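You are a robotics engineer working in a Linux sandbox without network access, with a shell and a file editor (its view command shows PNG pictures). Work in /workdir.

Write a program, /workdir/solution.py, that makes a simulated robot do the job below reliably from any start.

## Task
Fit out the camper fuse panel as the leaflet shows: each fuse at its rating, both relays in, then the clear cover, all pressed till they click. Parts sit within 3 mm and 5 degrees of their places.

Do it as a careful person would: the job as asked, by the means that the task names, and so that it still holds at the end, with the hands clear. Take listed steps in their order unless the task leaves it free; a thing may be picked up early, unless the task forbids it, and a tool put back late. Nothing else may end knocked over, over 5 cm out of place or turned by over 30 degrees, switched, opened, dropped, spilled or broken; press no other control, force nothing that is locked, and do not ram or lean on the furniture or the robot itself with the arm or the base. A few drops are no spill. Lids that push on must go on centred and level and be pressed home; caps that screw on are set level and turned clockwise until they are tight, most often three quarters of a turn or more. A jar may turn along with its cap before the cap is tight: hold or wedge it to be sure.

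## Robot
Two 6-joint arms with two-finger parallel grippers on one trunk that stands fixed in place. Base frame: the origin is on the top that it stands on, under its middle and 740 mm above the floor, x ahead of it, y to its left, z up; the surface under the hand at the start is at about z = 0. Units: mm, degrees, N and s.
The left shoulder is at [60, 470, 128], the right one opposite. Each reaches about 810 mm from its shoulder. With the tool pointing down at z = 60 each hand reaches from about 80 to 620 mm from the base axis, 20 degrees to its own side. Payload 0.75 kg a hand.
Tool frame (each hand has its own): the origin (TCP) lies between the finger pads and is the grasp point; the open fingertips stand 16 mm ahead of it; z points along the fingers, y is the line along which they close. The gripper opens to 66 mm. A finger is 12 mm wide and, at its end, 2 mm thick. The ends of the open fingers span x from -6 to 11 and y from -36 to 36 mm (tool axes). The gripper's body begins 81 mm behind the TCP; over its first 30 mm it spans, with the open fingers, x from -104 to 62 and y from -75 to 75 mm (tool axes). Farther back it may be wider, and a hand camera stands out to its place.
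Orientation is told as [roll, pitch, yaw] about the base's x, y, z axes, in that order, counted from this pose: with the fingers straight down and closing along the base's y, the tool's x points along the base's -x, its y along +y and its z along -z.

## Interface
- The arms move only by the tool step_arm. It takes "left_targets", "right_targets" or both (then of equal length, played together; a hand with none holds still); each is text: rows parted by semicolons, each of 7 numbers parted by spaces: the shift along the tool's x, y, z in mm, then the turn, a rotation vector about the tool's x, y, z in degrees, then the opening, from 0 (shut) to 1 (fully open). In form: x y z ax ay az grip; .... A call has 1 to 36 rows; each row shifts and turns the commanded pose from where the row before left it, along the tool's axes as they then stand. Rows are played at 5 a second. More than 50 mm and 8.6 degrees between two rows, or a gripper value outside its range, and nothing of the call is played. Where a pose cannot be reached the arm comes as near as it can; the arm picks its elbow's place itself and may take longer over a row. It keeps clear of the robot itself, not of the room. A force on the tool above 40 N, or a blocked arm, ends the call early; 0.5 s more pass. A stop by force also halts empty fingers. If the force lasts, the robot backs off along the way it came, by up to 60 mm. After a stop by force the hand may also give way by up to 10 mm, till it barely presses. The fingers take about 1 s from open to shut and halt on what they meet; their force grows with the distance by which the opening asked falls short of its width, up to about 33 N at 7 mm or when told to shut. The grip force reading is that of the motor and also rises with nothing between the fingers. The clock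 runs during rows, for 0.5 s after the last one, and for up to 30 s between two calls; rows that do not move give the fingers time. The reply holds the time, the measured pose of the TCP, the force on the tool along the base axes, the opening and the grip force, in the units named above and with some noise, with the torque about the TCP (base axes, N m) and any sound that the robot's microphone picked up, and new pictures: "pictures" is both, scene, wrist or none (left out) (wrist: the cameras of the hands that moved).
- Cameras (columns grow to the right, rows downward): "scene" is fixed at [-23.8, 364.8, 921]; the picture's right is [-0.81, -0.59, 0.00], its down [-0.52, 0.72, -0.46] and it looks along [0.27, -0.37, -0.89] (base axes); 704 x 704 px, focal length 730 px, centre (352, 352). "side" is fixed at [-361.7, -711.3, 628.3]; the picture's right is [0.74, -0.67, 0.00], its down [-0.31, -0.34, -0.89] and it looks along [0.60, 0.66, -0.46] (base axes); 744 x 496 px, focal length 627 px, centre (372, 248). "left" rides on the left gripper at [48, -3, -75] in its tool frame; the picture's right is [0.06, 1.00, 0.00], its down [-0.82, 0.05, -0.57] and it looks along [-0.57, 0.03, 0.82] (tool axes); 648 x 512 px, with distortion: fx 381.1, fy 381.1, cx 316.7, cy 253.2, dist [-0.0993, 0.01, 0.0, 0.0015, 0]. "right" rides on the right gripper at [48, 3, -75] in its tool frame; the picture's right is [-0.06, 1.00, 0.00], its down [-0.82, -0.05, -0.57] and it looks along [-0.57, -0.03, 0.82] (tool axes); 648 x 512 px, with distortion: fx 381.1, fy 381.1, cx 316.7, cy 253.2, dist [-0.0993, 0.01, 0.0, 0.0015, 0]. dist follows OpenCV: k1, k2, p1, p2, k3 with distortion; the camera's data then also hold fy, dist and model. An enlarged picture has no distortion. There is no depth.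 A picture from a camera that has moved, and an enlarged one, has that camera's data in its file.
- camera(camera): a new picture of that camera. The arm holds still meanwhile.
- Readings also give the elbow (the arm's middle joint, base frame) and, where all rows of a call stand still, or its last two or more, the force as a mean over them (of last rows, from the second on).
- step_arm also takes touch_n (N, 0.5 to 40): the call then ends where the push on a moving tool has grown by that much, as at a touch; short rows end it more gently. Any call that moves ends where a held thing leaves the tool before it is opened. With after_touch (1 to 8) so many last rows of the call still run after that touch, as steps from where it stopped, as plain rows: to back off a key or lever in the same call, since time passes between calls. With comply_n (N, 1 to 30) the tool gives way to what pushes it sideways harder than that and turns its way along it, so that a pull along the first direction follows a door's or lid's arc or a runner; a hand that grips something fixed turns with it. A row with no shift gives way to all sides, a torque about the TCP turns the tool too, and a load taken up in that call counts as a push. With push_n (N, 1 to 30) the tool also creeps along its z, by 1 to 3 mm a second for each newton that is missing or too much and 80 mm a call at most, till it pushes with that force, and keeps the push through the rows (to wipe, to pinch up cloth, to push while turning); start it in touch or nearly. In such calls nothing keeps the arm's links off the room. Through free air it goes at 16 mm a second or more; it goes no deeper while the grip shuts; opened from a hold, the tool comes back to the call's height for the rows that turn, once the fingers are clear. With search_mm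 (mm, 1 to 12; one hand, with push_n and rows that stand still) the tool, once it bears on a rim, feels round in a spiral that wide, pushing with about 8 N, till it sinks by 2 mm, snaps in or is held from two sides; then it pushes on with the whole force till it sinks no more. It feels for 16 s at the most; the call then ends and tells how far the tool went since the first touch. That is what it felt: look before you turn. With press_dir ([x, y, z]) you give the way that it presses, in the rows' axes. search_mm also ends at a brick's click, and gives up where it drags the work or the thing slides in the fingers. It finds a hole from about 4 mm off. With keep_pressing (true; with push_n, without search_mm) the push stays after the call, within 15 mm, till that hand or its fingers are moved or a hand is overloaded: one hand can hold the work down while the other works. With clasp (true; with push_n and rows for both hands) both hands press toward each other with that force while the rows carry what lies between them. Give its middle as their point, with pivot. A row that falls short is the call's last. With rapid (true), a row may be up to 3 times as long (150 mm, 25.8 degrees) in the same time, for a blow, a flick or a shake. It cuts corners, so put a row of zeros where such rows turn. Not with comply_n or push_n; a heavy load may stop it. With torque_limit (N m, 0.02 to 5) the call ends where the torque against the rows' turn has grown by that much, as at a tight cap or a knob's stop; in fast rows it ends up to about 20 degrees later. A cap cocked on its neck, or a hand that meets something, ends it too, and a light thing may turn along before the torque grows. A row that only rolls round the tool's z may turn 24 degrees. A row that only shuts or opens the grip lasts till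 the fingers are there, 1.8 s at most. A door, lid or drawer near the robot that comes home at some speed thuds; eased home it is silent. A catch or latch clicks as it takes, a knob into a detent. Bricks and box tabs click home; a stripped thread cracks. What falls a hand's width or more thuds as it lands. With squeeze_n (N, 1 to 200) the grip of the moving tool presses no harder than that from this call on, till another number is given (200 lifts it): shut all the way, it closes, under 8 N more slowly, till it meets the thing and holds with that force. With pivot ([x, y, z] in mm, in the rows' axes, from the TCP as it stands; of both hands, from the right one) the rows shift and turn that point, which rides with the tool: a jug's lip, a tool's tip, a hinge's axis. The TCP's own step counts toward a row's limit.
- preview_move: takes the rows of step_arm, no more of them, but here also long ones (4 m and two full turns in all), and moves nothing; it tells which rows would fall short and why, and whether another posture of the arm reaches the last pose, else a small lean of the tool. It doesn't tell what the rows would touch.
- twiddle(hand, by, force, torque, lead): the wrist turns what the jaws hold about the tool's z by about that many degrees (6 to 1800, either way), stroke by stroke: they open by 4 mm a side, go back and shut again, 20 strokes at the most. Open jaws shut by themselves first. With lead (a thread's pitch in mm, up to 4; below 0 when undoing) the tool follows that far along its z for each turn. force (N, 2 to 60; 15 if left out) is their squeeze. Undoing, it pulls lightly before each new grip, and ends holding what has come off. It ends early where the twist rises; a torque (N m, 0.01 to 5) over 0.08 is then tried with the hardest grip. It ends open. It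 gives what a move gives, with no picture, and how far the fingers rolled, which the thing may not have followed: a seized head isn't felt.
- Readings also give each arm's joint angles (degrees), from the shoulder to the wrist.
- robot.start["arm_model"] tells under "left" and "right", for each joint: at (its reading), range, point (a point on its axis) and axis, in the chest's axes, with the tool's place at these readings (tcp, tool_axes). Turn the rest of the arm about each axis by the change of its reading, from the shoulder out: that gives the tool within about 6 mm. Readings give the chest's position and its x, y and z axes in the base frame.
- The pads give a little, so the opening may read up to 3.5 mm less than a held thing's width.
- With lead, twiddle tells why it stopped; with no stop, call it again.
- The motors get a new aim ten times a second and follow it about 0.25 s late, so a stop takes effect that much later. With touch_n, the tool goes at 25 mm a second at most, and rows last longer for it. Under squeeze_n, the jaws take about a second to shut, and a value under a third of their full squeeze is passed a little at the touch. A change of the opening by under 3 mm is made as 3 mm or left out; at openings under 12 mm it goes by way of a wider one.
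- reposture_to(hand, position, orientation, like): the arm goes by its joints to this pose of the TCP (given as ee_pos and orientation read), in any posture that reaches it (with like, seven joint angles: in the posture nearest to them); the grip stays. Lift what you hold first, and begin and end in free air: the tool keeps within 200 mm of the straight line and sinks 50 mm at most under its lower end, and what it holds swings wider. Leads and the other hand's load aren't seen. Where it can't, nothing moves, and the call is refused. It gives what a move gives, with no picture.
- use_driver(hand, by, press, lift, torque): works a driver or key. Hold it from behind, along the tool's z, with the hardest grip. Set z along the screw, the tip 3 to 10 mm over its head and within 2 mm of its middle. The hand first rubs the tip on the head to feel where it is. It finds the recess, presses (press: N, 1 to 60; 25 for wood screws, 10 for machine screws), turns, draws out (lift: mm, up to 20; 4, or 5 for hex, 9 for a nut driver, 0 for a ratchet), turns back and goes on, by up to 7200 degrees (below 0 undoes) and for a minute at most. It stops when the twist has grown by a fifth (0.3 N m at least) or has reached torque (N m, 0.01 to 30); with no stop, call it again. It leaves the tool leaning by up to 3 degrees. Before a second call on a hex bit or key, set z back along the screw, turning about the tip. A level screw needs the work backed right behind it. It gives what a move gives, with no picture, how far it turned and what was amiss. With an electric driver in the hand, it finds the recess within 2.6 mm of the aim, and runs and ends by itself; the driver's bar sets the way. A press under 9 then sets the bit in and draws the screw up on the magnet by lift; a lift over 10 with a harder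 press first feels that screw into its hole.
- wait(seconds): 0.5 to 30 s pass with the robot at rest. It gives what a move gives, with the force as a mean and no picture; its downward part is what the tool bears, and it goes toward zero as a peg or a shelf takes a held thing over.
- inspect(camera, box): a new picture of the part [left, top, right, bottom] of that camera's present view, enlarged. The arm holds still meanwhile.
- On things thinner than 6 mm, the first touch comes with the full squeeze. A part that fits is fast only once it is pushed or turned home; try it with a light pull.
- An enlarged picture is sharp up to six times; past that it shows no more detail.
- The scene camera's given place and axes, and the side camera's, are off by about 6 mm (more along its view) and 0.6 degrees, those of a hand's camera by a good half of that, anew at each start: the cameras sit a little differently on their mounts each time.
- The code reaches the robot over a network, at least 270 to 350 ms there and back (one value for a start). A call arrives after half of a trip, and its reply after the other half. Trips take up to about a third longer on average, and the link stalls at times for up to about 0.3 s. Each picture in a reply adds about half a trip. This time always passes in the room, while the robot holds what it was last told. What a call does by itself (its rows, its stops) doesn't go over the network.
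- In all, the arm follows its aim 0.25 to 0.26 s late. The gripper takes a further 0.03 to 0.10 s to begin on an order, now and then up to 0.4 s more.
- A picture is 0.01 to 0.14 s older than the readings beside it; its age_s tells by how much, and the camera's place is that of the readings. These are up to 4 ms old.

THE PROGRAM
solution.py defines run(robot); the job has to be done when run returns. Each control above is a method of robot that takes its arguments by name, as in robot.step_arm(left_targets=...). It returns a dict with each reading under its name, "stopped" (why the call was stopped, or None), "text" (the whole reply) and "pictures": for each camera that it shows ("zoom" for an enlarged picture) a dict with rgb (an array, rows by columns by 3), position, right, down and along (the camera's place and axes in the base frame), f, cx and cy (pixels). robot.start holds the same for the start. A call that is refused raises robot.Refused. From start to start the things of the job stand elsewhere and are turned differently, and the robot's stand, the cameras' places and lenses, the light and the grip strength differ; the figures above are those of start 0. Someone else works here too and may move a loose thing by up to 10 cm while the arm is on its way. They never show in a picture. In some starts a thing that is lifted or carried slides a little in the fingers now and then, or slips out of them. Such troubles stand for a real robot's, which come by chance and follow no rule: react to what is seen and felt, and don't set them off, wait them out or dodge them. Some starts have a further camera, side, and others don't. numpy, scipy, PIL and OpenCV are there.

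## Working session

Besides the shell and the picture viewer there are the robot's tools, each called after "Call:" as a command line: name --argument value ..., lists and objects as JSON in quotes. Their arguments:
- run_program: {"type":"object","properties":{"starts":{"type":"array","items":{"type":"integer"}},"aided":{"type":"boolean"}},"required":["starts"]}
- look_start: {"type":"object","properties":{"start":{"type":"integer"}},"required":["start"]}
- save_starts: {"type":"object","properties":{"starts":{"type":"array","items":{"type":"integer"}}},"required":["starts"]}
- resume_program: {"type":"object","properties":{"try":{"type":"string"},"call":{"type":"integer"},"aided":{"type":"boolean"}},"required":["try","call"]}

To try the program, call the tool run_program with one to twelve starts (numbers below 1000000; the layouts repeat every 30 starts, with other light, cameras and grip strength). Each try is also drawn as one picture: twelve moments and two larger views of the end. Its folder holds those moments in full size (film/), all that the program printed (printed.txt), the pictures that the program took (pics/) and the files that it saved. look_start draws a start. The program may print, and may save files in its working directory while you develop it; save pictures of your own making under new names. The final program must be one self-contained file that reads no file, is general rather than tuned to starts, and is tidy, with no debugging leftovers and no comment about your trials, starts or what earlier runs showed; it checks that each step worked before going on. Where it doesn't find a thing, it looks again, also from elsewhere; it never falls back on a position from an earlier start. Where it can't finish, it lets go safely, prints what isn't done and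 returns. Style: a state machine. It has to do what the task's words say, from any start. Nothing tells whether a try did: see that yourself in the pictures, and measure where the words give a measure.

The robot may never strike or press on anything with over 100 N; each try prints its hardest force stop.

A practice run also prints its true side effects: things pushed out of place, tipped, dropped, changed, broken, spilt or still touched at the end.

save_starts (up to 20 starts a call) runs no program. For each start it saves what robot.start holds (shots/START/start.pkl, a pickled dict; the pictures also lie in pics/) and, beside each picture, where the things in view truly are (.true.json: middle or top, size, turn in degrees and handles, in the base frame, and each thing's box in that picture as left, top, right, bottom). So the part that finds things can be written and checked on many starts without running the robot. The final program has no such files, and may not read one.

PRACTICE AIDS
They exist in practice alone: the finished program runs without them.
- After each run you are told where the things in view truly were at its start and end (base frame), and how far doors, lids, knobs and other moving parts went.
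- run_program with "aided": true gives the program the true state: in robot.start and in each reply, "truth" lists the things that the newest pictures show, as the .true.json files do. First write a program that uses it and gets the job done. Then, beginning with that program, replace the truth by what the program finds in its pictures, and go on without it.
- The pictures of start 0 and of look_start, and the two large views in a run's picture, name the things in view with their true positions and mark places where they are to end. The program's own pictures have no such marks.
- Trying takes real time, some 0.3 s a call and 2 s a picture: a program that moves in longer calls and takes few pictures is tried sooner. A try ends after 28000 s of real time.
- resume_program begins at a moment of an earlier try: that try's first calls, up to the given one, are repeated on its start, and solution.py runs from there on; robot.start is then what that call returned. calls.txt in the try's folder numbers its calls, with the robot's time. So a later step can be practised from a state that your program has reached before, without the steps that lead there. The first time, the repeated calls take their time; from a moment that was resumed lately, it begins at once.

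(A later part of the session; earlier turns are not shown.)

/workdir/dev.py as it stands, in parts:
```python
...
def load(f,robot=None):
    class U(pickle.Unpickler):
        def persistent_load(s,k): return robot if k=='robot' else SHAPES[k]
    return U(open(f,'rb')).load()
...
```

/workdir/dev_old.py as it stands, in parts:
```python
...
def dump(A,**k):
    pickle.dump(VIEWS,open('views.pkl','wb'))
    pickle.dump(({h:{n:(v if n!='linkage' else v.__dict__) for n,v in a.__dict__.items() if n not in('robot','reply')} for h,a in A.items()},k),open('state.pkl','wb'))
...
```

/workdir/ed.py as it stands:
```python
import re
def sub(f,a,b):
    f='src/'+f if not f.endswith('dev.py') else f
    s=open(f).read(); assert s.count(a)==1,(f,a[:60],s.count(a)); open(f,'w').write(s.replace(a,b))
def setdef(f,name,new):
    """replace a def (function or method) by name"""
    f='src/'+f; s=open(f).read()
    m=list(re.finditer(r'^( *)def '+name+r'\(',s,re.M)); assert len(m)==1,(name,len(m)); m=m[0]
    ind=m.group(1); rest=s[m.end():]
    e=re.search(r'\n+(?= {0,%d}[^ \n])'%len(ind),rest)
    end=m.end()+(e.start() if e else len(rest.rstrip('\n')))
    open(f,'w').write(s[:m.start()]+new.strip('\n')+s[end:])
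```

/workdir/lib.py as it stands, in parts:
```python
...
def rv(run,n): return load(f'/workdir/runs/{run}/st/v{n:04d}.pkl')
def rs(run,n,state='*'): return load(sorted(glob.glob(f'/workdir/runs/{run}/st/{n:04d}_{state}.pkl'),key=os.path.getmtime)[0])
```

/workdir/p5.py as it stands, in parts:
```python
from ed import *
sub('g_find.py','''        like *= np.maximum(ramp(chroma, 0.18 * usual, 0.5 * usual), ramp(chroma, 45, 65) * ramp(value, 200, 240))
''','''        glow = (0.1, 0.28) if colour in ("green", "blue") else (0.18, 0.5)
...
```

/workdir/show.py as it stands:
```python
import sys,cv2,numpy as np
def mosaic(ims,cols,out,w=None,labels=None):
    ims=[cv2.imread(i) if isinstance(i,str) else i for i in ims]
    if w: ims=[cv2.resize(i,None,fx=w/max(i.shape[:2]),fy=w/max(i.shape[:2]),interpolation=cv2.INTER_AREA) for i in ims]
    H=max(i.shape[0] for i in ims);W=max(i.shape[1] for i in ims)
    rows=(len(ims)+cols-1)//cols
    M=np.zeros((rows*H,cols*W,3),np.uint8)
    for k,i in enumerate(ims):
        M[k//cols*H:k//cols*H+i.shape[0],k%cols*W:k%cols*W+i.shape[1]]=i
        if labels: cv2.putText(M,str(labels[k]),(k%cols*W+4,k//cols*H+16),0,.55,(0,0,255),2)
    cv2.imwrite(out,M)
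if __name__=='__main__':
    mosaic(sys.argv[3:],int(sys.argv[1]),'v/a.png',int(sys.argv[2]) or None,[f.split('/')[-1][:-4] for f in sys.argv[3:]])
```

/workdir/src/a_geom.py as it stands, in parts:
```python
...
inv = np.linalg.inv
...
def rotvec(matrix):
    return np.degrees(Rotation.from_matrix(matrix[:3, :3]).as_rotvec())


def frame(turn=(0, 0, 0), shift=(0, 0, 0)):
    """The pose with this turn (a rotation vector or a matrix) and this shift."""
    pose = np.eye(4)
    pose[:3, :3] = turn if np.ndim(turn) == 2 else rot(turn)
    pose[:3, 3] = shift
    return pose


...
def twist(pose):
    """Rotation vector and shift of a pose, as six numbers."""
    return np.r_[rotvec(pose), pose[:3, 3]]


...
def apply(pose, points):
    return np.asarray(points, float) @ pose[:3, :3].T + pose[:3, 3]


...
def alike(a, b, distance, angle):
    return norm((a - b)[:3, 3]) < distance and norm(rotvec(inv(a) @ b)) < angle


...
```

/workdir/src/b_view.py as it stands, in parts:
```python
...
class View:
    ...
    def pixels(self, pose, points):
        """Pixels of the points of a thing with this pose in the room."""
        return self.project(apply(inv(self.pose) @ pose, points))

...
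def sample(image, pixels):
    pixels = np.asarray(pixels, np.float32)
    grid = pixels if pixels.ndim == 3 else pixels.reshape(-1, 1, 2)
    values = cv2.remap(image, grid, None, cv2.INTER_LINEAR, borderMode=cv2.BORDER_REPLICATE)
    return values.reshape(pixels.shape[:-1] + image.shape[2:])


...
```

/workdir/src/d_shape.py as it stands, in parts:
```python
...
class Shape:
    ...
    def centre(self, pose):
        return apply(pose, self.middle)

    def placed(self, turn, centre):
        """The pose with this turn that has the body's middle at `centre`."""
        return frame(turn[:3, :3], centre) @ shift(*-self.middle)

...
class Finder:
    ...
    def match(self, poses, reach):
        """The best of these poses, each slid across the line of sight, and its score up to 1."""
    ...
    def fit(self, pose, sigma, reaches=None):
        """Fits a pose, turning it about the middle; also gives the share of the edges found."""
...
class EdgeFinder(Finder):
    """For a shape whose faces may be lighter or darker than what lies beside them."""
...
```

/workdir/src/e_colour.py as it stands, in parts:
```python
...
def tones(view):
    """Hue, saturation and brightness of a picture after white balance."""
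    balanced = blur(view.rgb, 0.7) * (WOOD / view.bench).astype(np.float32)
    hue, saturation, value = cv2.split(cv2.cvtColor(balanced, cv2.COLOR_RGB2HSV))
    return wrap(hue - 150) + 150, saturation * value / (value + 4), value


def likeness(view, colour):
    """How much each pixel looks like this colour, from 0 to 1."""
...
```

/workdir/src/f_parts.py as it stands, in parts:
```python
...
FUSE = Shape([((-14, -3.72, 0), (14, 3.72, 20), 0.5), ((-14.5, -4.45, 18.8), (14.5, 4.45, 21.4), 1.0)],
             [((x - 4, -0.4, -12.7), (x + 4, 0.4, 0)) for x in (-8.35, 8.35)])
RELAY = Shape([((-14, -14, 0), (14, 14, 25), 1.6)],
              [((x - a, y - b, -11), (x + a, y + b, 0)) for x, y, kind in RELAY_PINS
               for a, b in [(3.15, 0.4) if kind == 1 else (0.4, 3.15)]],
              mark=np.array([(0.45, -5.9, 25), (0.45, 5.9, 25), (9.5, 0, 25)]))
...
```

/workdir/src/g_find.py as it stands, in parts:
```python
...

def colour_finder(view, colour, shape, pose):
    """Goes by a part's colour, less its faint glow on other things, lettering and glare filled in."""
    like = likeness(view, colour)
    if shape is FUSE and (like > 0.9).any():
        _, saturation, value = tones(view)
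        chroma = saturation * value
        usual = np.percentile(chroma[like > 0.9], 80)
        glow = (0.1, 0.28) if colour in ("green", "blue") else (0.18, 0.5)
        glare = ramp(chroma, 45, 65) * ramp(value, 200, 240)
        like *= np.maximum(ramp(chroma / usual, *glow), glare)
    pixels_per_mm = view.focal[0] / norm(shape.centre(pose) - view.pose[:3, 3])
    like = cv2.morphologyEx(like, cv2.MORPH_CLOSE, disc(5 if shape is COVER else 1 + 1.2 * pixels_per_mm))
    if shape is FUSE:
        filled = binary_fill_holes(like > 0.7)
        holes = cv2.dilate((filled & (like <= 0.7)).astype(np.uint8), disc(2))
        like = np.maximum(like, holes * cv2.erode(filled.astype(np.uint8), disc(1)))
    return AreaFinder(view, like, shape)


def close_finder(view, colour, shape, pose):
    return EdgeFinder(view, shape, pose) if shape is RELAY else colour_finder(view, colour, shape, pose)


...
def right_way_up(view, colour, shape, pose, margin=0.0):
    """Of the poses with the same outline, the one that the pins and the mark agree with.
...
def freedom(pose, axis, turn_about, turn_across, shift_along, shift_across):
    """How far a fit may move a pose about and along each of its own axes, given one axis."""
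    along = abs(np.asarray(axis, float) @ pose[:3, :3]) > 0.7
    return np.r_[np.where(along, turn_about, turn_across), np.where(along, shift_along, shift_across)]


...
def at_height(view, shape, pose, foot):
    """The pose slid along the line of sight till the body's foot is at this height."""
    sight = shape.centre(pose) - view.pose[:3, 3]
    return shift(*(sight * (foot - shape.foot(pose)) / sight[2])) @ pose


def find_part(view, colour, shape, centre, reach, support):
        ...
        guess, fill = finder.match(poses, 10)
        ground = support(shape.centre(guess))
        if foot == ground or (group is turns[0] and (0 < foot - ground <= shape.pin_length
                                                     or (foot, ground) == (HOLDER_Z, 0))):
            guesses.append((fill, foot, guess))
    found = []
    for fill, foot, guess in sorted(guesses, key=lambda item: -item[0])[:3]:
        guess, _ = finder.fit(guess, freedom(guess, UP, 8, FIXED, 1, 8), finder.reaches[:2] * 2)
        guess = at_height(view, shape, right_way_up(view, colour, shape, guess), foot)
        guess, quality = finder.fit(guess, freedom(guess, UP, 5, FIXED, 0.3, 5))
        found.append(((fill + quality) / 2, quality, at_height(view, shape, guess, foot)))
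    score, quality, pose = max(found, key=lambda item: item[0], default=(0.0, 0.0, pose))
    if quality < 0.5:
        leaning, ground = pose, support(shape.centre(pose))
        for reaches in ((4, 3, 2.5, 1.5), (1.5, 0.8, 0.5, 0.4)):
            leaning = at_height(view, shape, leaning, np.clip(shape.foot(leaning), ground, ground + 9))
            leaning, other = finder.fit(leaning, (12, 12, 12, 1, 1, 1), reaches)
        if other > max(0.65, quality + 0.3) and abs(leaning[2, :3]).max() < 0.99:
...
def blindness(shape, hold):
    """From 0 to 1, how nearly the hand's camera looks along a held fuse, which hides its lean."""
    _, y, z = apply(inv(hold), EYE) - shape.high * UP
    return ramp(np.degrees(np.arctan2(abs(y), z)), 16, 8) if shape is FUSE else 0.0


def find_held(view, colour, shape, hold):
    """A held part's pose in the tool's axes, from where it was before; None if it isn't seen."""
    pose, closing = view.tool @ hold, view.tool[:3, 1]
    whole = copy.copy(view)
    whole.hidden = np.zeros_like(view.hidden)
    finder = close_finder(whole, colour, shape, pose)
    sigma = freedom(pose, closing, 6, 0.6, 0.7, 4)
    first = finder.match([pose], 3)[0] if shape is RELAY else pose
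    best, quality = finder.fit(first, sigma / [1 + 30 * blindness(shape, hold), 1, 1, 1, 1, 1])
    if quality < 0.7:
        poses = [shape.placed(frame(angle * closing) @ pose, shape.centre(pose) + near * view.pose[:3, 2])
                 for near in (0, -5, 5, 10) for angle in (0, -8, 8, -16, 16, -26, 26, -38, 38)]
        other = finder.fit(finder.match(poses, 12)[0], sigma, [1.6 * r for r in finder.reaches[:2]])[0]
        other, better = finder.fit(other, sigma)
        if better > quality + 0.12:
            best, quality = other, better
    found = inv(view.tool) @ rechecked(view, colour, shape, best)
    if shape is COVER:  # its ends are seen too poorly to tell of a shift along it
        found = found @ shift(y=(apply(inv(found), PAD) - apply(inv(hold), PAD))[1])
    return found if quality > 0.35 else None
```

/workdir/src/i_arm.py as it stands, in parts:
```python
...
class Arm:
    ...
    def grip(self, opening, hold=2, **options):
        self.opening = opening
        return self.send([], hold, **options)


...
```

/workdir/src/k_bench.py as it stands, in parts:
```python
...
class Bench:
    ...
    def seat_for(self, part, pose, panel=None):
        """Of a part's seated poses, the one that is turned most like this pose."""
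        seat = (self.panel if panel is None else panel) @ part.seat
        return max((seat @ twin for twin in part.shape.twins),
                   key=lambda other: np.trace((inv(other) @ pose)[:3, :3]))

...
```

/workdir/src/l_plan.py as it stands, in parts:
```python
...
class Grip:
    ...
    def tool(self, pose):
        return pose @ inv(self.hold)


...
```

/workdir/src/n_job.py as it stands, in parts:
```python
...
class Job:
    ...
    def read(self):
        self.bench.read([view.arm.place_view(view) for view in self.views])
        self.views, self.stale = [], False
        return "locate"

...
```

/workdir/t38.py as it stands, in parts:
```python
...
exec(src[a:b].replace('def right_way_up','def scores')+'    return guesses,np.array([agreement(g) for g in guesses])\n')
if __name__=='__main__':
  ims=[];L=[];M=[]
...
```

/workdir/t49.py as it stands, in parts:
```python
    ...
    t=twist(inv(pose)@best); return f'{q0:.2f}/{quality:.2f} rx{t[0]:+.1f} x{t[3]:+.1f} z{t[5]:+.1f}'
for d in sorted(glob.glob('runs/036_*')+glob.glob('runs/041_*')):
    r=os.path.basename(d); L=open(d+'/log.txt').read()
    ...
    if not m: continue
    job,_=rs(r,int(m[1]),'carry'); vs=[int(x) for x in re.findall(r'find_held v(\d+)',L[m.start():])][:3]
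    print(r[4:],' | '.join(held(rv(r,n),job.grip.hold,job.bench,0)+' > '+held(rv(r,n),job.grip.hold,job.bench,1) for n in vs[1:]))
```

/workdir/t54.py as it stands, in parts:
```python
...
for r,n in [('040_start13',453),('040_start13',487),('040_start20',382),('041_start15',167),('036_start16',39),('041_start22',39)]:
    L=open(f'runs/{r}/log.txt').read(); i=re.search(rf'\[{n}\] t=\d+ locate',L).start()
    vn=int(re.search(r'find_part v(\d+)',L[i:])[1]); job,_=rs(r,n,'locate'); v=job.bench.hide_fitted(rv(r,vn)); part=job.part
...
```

View /workdir/v/a.png

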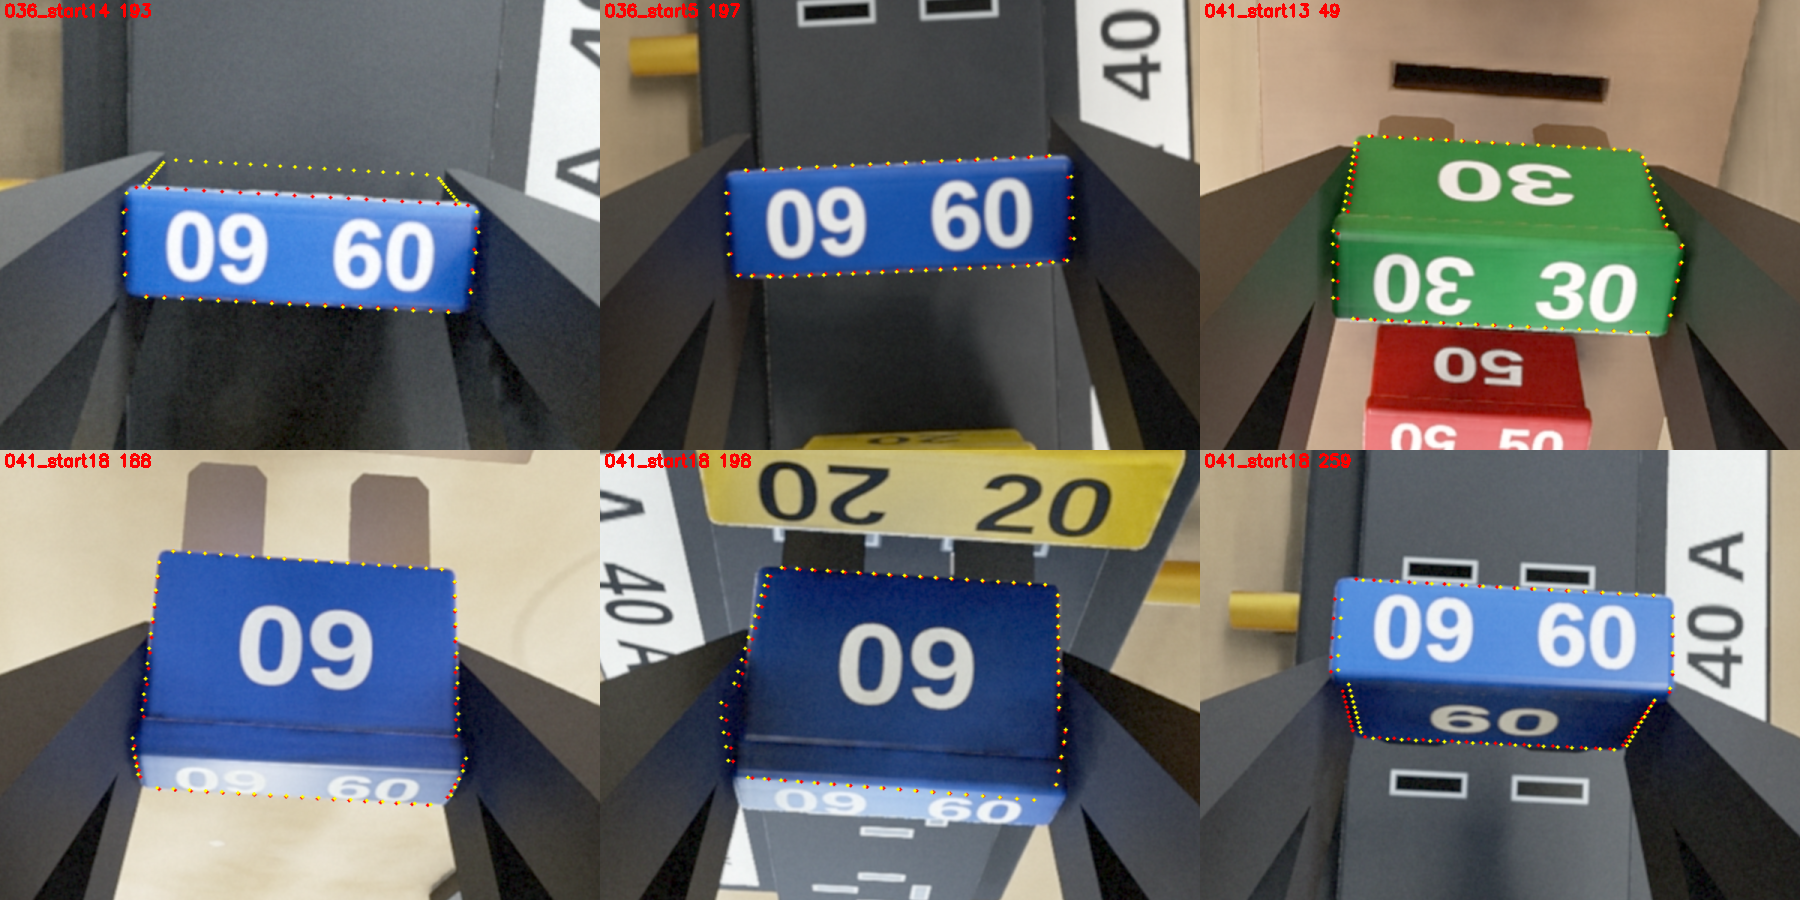

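```bash
cd /workdir && cat > t57.py <<'E'
from reg import *
D=pickle.load(open('reg.pkl','rb')); ims=[];lab=[]
rows=[]
for kind,r,vn,colour,sh,P,ex in D:
    if kind!='find_held' or sh!='FUSE' or r in('040_start21','040_start17'): continue
    v=rv(r,vn); T=v.tool@P; eye=(inv(T)@v.pose)[:3,3]
    if eye[2]<35: continue
    pts=np.array([(x,y,21.4) for x in(-12.8,0,12.8) for y in(-2,0,2)]); px=v.pixels(T,pts)
    h,s,val=[np.median(sample(a.astype(np.float32),px)) for a in tones(v)]; lk=np.median(sample(likeness(v,colour),px))
    rows.append((colour,s,h,val,lk,r,vn))
for c in('blue','green','red','orange','yellow'):
    R=sorted([x for x in rows if x[0]==c],key=lambda x:x[1])[:7]
    print(c,' '.join(f'[s{x[1]:.2f} h{x[2]:.0f} v{x[3]:.0f} L{x[4]:.1f} {x[5][:3]}/{x[5][9:]}/{x[6]}]' for x in R))
v=rv('041_start18',198); h,s,val=tones(v); H,W=h.shape
for y in np.arange(.5,.85,.03): print('%.2f'%y,[(round(float(h[int(y*H),int(x*W)])),round(float(s[int(y*H),int(x*W)]),2),round(float(val[int(y*H),int(x*W)]))) for x in(.33,.5,.66)])
E
python t57.py
```

```text
blue [s0.16 h229 v158 L0.0 041/21/196] [s0.16 h227 v167 L0.0 041/21/194] [s0.31 h225 v166 L0.0 040/18/370] [s0.31 h225 v179 L0.1 041/18/188] [s0.32 h224 v159 L0.1 040/18/368] [s0.32 h225 v174 L0.1 041/18/186] [s0.39 h223 v170 L0.4 041/18/192]
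green [s0.49 h132 v107 L0.9 036/5/51] [s0.50 h132 v103 L1.0 036/5/53] [s0.62 h134 v114 L1.0 036/13/70] [s0.66 h131 v104 L1.0 036/14/49] [s0.68 h133 v113 L1.0 041/17/67] [s0.68 h134 v111 L1.0 040/19/63] [s0.68 h127 v116 L1.0 041/22/68]
red [s0.37 h3 v214 L1.0 040/13/153] [s0.57 h-4 v135 L1.0 040/18/106] [s0.58 h-5 v147 L1.0 040/18/95] [s0.58 h-6 v143 L1.0 041/18/98] [s0.59 h-2 v142 L1.0 041/18/106] [s0.63 h-1 v165 L1.0 041/13/105] [s0.63 h-1 v179 L1.0 036/13/110]
orange [s0.33 h22 v225 L0.0 041/21/249] [s0.33 h21 v234 L0.0 041/21/251] [s0.41 h22 v249 L0.0 041/18/299] [s0.46 h22 v225 L0.2 041/18/301] [s0.50 h15 v203 L0.0 041/17/227] [s0.52 h17 v190 L0.2 041/18/314] [s0.53 h17 v218 L0.6 041/18/304]
yellow [s0.37 h44 v196 L0.6 041/18/152] [s0.44 h45 v193 L1.0 041/18/142] [s0.51 h42 v189 L0.3 041/18/136] [s0.52 h41 v192 L0.1 040/18/140] [s0.52 h41 v182 L0.1 040/18/138] [s0.52 h42 v182 L0.2 041/18/138] [s0.59 h55 v254 L1.0 040/20/330]
0.50 [(231, 0.73, 18), (236, 0.16, 83), (226, 0.77, 45)]
0.53 [(235, 0.7, 14), (225, 0.77, 60), (229, 0.77, 31)]
0.56 [(238, 0.72, 13), (223, 0.82, 59), (234, 0.73, 26)]
0.59 [(235, 0.66, 10), (225, 0.78, 57), (232, 0.76, 23)]
0.62 [(237, 0.74, 13), (224, 0.79, 66), (232, 0.63, 24)]
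0.65 [(226, 0.27, 87), (221, 0.5, 191), (226, 0.82, 55)]
0.68 [(241, 0.15, 26), (220, 0.31, 209), (227, 0.56, 115)]
0.71 [(7, 0.06, 220), (234, 0.06, 182), (240, 0.12, 43)]
0.74 [(9, 0.06, 234), (224, 0.18, 78), (27, 0.15, 51)]
0.77 [(5, 0.06, 234), (293, 0.03, 185), (33, 0.29, 193)]
0.80 [(32, 0.27, 201), (228, 0.11, 109), (34, 0.31, 194)]
0.83 [(32, 0.26, 199), (31, 0.23, 206), (31, 0.26, 201)]
```

```bash
cd /workdir && cat > t58.py <<'E'
from reg import *
old={}
for f in sorted(glob.glob('/workdir/src_bak4/[a-i]_*.py')): exec(compile(open(f).read(),f,'exec'),old)
D=pickle.load(open('reg.pkl','rb')); out=[]
for kind,r,vn,colour,sh,P,ex in D:
    if kind!='find_held' or sh!='FUSE' or r[:3]=='040': continue
    v=rv(r,vn); pose,closing=v.tool@P,v.tool[:3,1]; v.hidden[:]=0
    sigma=freedom(pose,closing,6,.6,.7,4)/[1+30*blindness(FUSE,P),1,1,1,1,1]
    cf=old['colour_finder'](v,colour,old['FUSE'],pose); a,qa=cf.fit(pose,sigma); row=[r,vn,colour,qa,twist(inv(pose)@a)]
    for cr in (False,True):
        ef=EdgeFinder(v,FUSE,pose); ef.creases=cr; b,qb=ef.fit(pose,sigma); row+=[qb,twist(inv(a)@b)]
    out.append(row)
pickle.dump(out,open('/tmp/o.pkl','wb'))
G=[o for o in out if o[3]>.88]
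for k in(5,7): print(len(G),'q',np.percentile([o[k] for o in G],[5,50]),'mean',np.mean([o[k+1] for o in G],0),'p90',np.percentile([abs(o[k+1]) for o in G],90,axis=0))
for o in out:
    if o[3]<.72: print(o[0],o[1],o[2],'%.2f'%o[3],o[4][[0,4,5]],'| %.2f'%o[5],o[6][[0,4,5]],'| %.2f'%o[7],o[8][[0,4,5]])
E
python t58.py
```

```text
210 q [0.75 0.89] mean [ 0.27  0.01 -0.   -0.02  0.05  0.09] p90 [2.22 0.86 0.53 0.22 0.53 1.08]
210 q [0.74 0.89] mean [ 0.27  0.01 -0.   -0.02  0.05  0.09] p90 [2.22 0.86 0.53 0.22 0.53 1.08]
036_start13 305 orange 0.66 [-0.  0. -0.] | 0.85 [-2.98 -0.02 -0.71] | 0.85 [-2.98 -0.02 -0.71]
036_start13 317 orange 0.69 [-0.    0.   -0.01] | 0.86 [-2.81 -0.14 -0.48] | 0.86 [-2.81 -0.14 -0.48]
036_start13 327 orange 0.68 [-0.27  0.15 -0.33] | 0.70 [-0.95 -0.4   0.64] | 0.70 [-0.95 -0.4   0.64]
036_start14 180 blue 0.44 [-0.31 -0.12  0.04] | 0.61 [ 0.67  0.62 -0.19] | 0.61 [ 0.67  0.62 -0.19]
036_start14 182 blue 0.44 [ 0.28 -0.07  0.37] | 0.51 [ 1.39  0.45 -0.26] | 0.51 [ 1.39  0.45 -0.26]
036_start14 193 blue 0.49 [0.71 0.02 0.7 ] | 0.83 [0.1  0.01 1.03] | 0.85 [0.13 0.01 1.08]
036_start16 216 blue 0.62 [-0.39  0.42  2.5 ] | 0.91 [ 0.36 -0.01  0.37] | 0.93 [ 0.37 -0.    0.42]
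036_start2 253 orange 0.65 [ 0.02 -0.02  0.01] | 0.71 [ 0.01 -0.41  0.22] | 0.71 [ 0.01 -0.41  0.22]
036_start5 51 green 0.69 [ 0.07 -0.03 -0.06] | 0.88 [-0.68  1.15  1.76] | 0.88 [-0.68  1.15  1.76]
036_start5 191 blue 0.57 [ 0.32  0.12 -0.05] | 0.92 [ 0.66  0.51 -0.89] | 0.92 [ 0.67  0.5  -0.85]
036_start5 193 blue 0.54 [ 0.26  0.32 -3.33] | 0.95 [ 1.19  0.65 -1.13] | 0.94 [ 1.21  0.65 -1.08]
036_start5 206 blue 0.65 [ 0.5   2.24 18.62] | 0.51 [ -0.27  -2.69 -16.41] | 0.51 [ -0.27  -2.69 -16.41]
036_start5 215 blue 0.24 [0.74 0.84 2.1 ] | 0.52 [-0.09 -0.82  0.42] | 0.53 [-0.07 -0.82  0.43]
041_start13 223 orange 0.70 [ 0.01  0.   -0.  ] | 0.93 [ 6.54 -0.3  -0.68] | 0.93 [ 6.54 -0.3  -0.68]
041_start18 136 yellow 0.65 [-0.02 -0.   -0.  ] | 0.86 [1.56 0.67 0.41] | 0.86 [1.56 0.67 0.41]
041_start18 138 yellow 0.63 [2.04 0.43 0.27] | 0.84 [-3.97 -0.44 -0.19] | 0.84 [-3.97 -0.44 -0.19]
041_start18 142 yellow 0.57 [0.13 0.26 0.18] | 0.88 [2.7  0.84 0.42] | 0.88 [2.7  0.84 0.42]
041_start18 152 yellow 0.57 [11.81  2.64  1.02] | 0.88 [-3.13  0.19  0.02] | 0.88 [-3.13  0.19  0.02]
041_start18 192 blue 0.60 [ 1.85 -0.23 -0.29] | 0.76 [1.18 0.96 0.64] | 0.76 [1.18 0.96 0.64]
041_start18 198 blue 0.64 [ 0.25 -0.09 -0.12] | 0.88 [-3.46  0.87  1.32] | 0.88 [-3.46  0.87  1.32]
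041_start18 201 blue 0.69 [-0.12  0.05  0.08] | 0.88 [-1.99  0.13  0.32] | 0.88 [-1.99  0.13  0.32]
041_start18 227 blue 0.70 [1.23 0.26 0.  ] | 0.89 [-4.8  -0.15 -0.29] | 0.89 [-4.8  -0.15 -0.29]
041_start18 255 blue 0.61 [-0.04  0.    0.25] | 0.89 [-1.84 -0.39 -0.1 ] | 0.89 [-1.84 -0.39 -0.1 ]
041_start18 259 blue 0.65 [ 0.02 -0.01  0.04] | 0.64 [-0.87 -0.09 -0.01] | 0.64 [-0.87 -0.09 -0.01]
041_start18 268 blue 0.41 [-3.04 -1.08  0.83] | 0.87 [0.7  0.22 0.43] | 0.87 [0.7  0.22 0.43]
041_start18 314 orange 0.69 [-2.55  1.27  1.83] | 0.79 [ 5.97  0.18 -0.38] | 0.79 [ 5.97  0.18 -0.38]
041_start21 249 orange 0.64 [-0.01 -0.   -0.  ] | 0.87 [ 3.31 -0.28 -0.43] | 0.87 [ 3.31 -0.28 -0.43]
041_start21 251 orange 0.70 [0.54 0.35 0.32] | 0.87 [-1.01 -1.26 -0.8 ] | 0.87 [-1.01 -1.26 -0.8 ]
```

```bash
cd /workdir && cat > t59.py <<'E'
from lib import *
import re
old={}
for f in sorted(glob.glob('/workdir/src_bak4/[a-i]_*.py')): exec(compile(open(f).read(),f,'exec'),old)
def cases():
    for d in sorted(glob.glob('runs/036_*')+glob.glob('runs/041_*')):
        r=os.path.basename(d); L=open(d+'/log.txt').read()
        for m in re.finditer(r'\[(\d+)\] t=\d+ insert \d+ A fuse(.*?)\n\[\d+\] t=\d+ (\w+)',L,re.S):
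            vs=re.findall(r'find_held v(\d+)',m[2])
            if len(vs)!=1: continue
            job,_=rs(r,int(m[1]),'insert'); yield r,int(vs[0]),m[3],job
def edge(v,colour,hold,fixcrease):
    pose,closing=v.tool@hold,v.tool[:3,1]; v=copy.copy(v); v.hidden=np.zeros_like(v.hidden)
    sigma=freedom(pose,closing,6,.6,.7,4)/[1+30*blindness(FUSE,hold),1,1,1,1,1]
    a,qa=old['colour_finder'](v,colour,old['FUSE'],pose).fit(pose,sigma)
    ef=EdgeFinder(v,FUSE,pose)
    b,qb=ef.fit(a,sigma) if fixcrease else ef.fit(ef.match([pose],3)[0],sigma)
    return inv(v.tool)@b,qb
if __name__=='__main__':
  R=[]
  for r,vn,nxt,job in cases():
    v=rv(r,vn); part=job.part; h0=job.grip.hold; seat=job.bench.seat_for(part,v.tool@h0)
    def err(h):
        if h is None: h=h0
        T=inv(seat)@v.tool@h; return np.r_[rotvec(T)[0],apply(T,(0,0,-12.7))[1],T[2,3]]
    a=old['find_held'](rv(r,vn),part.colour,old['FUSE'],h0); b,qb=edge(v,part.colour,h0,0); c,qc=edge(v,part.colour,h0,1)
    row=np.r_[err(h0),err(a),err(b),err(c),qb,qc]; R.append(row)
    if abs(row[[3,6,9]]).max()>5 or nxt!='press': print(r[:3],r[9:],vn,part.colour,nxt,row.round(1))
  R=np.array(R); print(len(R),'rms',np.sqrt((R**2).mean(0)),'\nmed',np.median(abs(R),0))
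E
python t59.py
```

```text
036 11 65 green press [-0.1  0.1  6.1  1.2  0.4  5.6  2.1  0.7  6.1  5.3  2.2  5.8  0.9  0.8]
036 13 260 orange put_aside [  2.1  -0.8   5.6 -35.4 -17.1  10.2   2.1   2.9   7.5   1.7  -0.5   6.7   0.9   0.3]
036 13 275 orange put_aside [ 0.2 -7.2 18.7  0.4 -7.2 18.7 -1.2 -8.3 19.6 -1.8 -8.3 19.3  0.8  0.8]
036 13 284 orange put_aside [-3.4 -0.3 16.9 -3.9 -0.6 17.  -7.  -1.3 16.2 -6.7 -1.2 16.4  0.8  0.8]
036 13 294 orange put_aside [ 1.2 -3.1 21.4  1.3 -3.1 21.4 -0.5 -3.9 21.7 -0.5 -4.  21.8  0.7  0.7]
036 13 305 orange put_aside [-0.2 -6.8 17.8  0.1 -6.7 17.8 -3.7 -7.4 16.5 -2.9 -7.4 17.1  0.8  0.9]
036 13 317 orange put_aside [-0.3 -3.5 17.  -0.3 -3.6 15.4 -4.3 -4.4 14.1 -3.1 -4.4 15.   0.7  0.9]
036 13 327 orange put_aside [ 0.2  3.7 23.8 -0.3  3.6 23.5 -1.5  3.1 23.8 -1.5  3.1 23.8  0.7  0.7]
036 2 104 red press [-1.7 -2.2  7.1  4.5  0.5  7.6  0.2 -1.5  8.1  5.5  1.1  8.2  0.7  0.8]
036 2 262 orange press [ 1.   3.   3.9 -8.4 -0.7  4.2 -8.6 -2.2  5.4 -8.4 -2.2  5.4  0.9  0.8]
036 8 192 blue press [ 0.5 -0.2  6.3 -0.4 -0.1  6.8  5.3  0.8  6.   5.3  0.8  6.   0.9  0.9]
041 13 194 blue press [-2.8 -1.7  7.1  1.   0.2  7.6  7.   1.4  6.9  7.   1.4  6.9  0.9  0.9]
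041 13 239 orange press [-0.8 -1.5  6.2  0.8 -0.5  6.5  6.   1.6  6.9  6.   1.6  6.9  0.9  0.9]
041 17 67 green press [-0.2 -0.9  3.   1.7  0.7  5.1  5.4  1.3  3.7  4.2  1.6  5.1  0.9  0.9]
041 18 152 yellow press [-2.6 -2.5  5.7  9.2  2.8  6.6  6.1  2.2  6.6  5.3  2.1  6.7  0.9  0.8]
041 18 198 blue put_aside [ -1.1  -2.3   5.2 -17.6  -8.3   5.4   4.9   1.5   3.3 -20.8  -7.9   6.3   0.8   0.9]
041 19 104 red press [-2.6 -1.8  2.3  1.8  0.6  4.4 -6.7 -3.7  5.2  2.   0.8  4.9  0.6  0.9]
041 19 253 orange press [ 4.1 -0.2  3.7  6.3  0.8  5.1  2.3 -1.2  5.5  2.3 -1.1  5.5  0.9  0.9]
041 21 207 blue press [-2.4 -2.1  6.9  2.5  0.2  7.3  6.8  1.   6.8  7.   1.   6.7  0.9  0.9]
041 22 259 orange press [ 1.1 -0.3  5.7  0.8 -0.5  5.7 -7.2 -3.4  5.  -2.2 -1.2  5.1  0.9  0.8]
86 rms [1.92 1.83 7.2  4.81 2.49 7.54 3.1  1.86 7.54 3.78 2.   7.62 0.87 0.87] 
med [1.55 0.92 5.55 1.23 0.46 5.67 2.   0.94 6.01 2.17 1.02 5.97 0.88 0.88]
```

```bash
cd /workdir && cat > p6.py <<'E'
from ed import *
sub('g_find.py','def colour_finder(view, colour, shape, pose):','def colour_finder(view, colour, shape, pose, held=False):')
sub('g_find.py','if colour in ("green", "blue") else (0.18, 0.5)','if colour in ("green", "blue") and not held else (0.18, 0.5)')
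setdef('g_find.py','close_finder','''def close_finder(view, colour, shape, pose, held=False):
    if shape is RELAY:
        return EdgeFinder(view, shape, pose)
    return colour_finder(view, colour, shape, pose, held)
''')
sub('g_find.py','''    finder = close_finder(whole, colour, shape, pose)
    sigma = freedom(pose, closing, 6, 0.6, 0.7, 4)
    first = finder.match([pose], 3)[0] if shape is RELAY else pose
    best, quality = finder.fit(first, sigma / [1 + 30 * blindness(shape, hold), 1, 1, 1, 1, 1])
''','''    finder = close_finder(whole, colour, shape, pose, held=True)
    sigma = freedom(pose, closing, 6, 0.6, 0.7, 4)
    tight = sigma / [1 + 30 * blindness(shape, hold), 1, 1, 1, 1, 1]
    best, quality = finder.fit(finder.match([pose], 3)[0] if shape is RELAY else pose, tight)
    if shape is FUSE and (quality < 0.7 or not alike(best, pose, 5, 8)):
        outline = EdgeFinder(whole, shape, pose)  # glare takes a face's colour, but not its edges
        other, better = outline.fit(outline.match([pose], 3)[0], tight)
        if better > 0.75:
            best, quality = other, better
''')
sub('g_find.py','''        guess = at_height(view, shape, right_way_up(view, colour, shape, guess), foot)
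''','''        guess = right_way_up(view, colour, shape, guess)
        if guess[2, 2] > 0.9 and foot == 0:  # on the bench, its pins can only point up
            guess = shape.placed(guess @ frame((180, 0, 0)), shape.centre(guess))
        guess = at_height(view, shape, guess, foot)
''')
E
python p6.py && python t59.py | tail -12 && python t41.py find_part RELAY | head -20
```

```text
036 8 192 blue press [ 0.5 -0.2  6.3 -0.4 -0.1  6.8  5.3  0.8  6.   5.3  0.8  6.   0.9  0.9]
041 13 194 blue press [-2.8 -1.7  7.1  1.   0.2  7.6  7.   1.4  6.9  7.   1.4  6.9  0.9  0.9]
041 13 239 orange press [-0.8 -1.5  6.2  0.8 -0.5  6.5  6.   1.6  6.9  6.   1.6  6.9  0.9  0.9]
041 17 67 green press [-0.2 -0.9  3.   1.7  0.7  5.1  5.4  1.3  3.7  4.2  1.6  5.1  0.9  0.9]
041 18 152 yellow press [-2.6 -2.5  5.7  9.2  2.8  6.6  6.1  2.2  6.6  5.3  2.1  6.7  0.9  0.8]
041 18 198 blue put_aside [ -1.1  -2.3   5.2 -17.6  -8.3   5.4   4.9   1.5   3.3 -20.8  -7.9   6.3   0.8   0.9]
041 19 104 red press [-2.6 -1.8  2.3  1.8  0.6  4.4 -6.7 -3.7  5.2  2.   0.8  4.9  0.6  0.9]
041 19 253 orange press [ 4.1 -0.2  3.7  6.3  0.8  5.1  2.3 -1.2  5.5  2.3 -1.1  5.5  0.9  0.9]
041 21 207 blue press [-2.4 -2.1  6.9  2.5  0.2  7.3  6.8  1.   6.8  7.   1.   6.7  0.9  0.9]
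041 22 259 orange press [ 1.1 -0.3  5.7  0.8 -0.5  5.7 -7.2 -3.4  5.  -2.2 -1.2  5.1  0.9  0.8]
86 rms [1.92 1.83 7.2  4.81 2.49 7.54 3.1  1.86 7.54 3.78 2.   7.62 0.87 0.87] 
med [1.55 0.92 5.55 1.23 0.46 5.67 2.   0.94 6.01 2.17 1.02 5.97 0.88 0.88]
104
```

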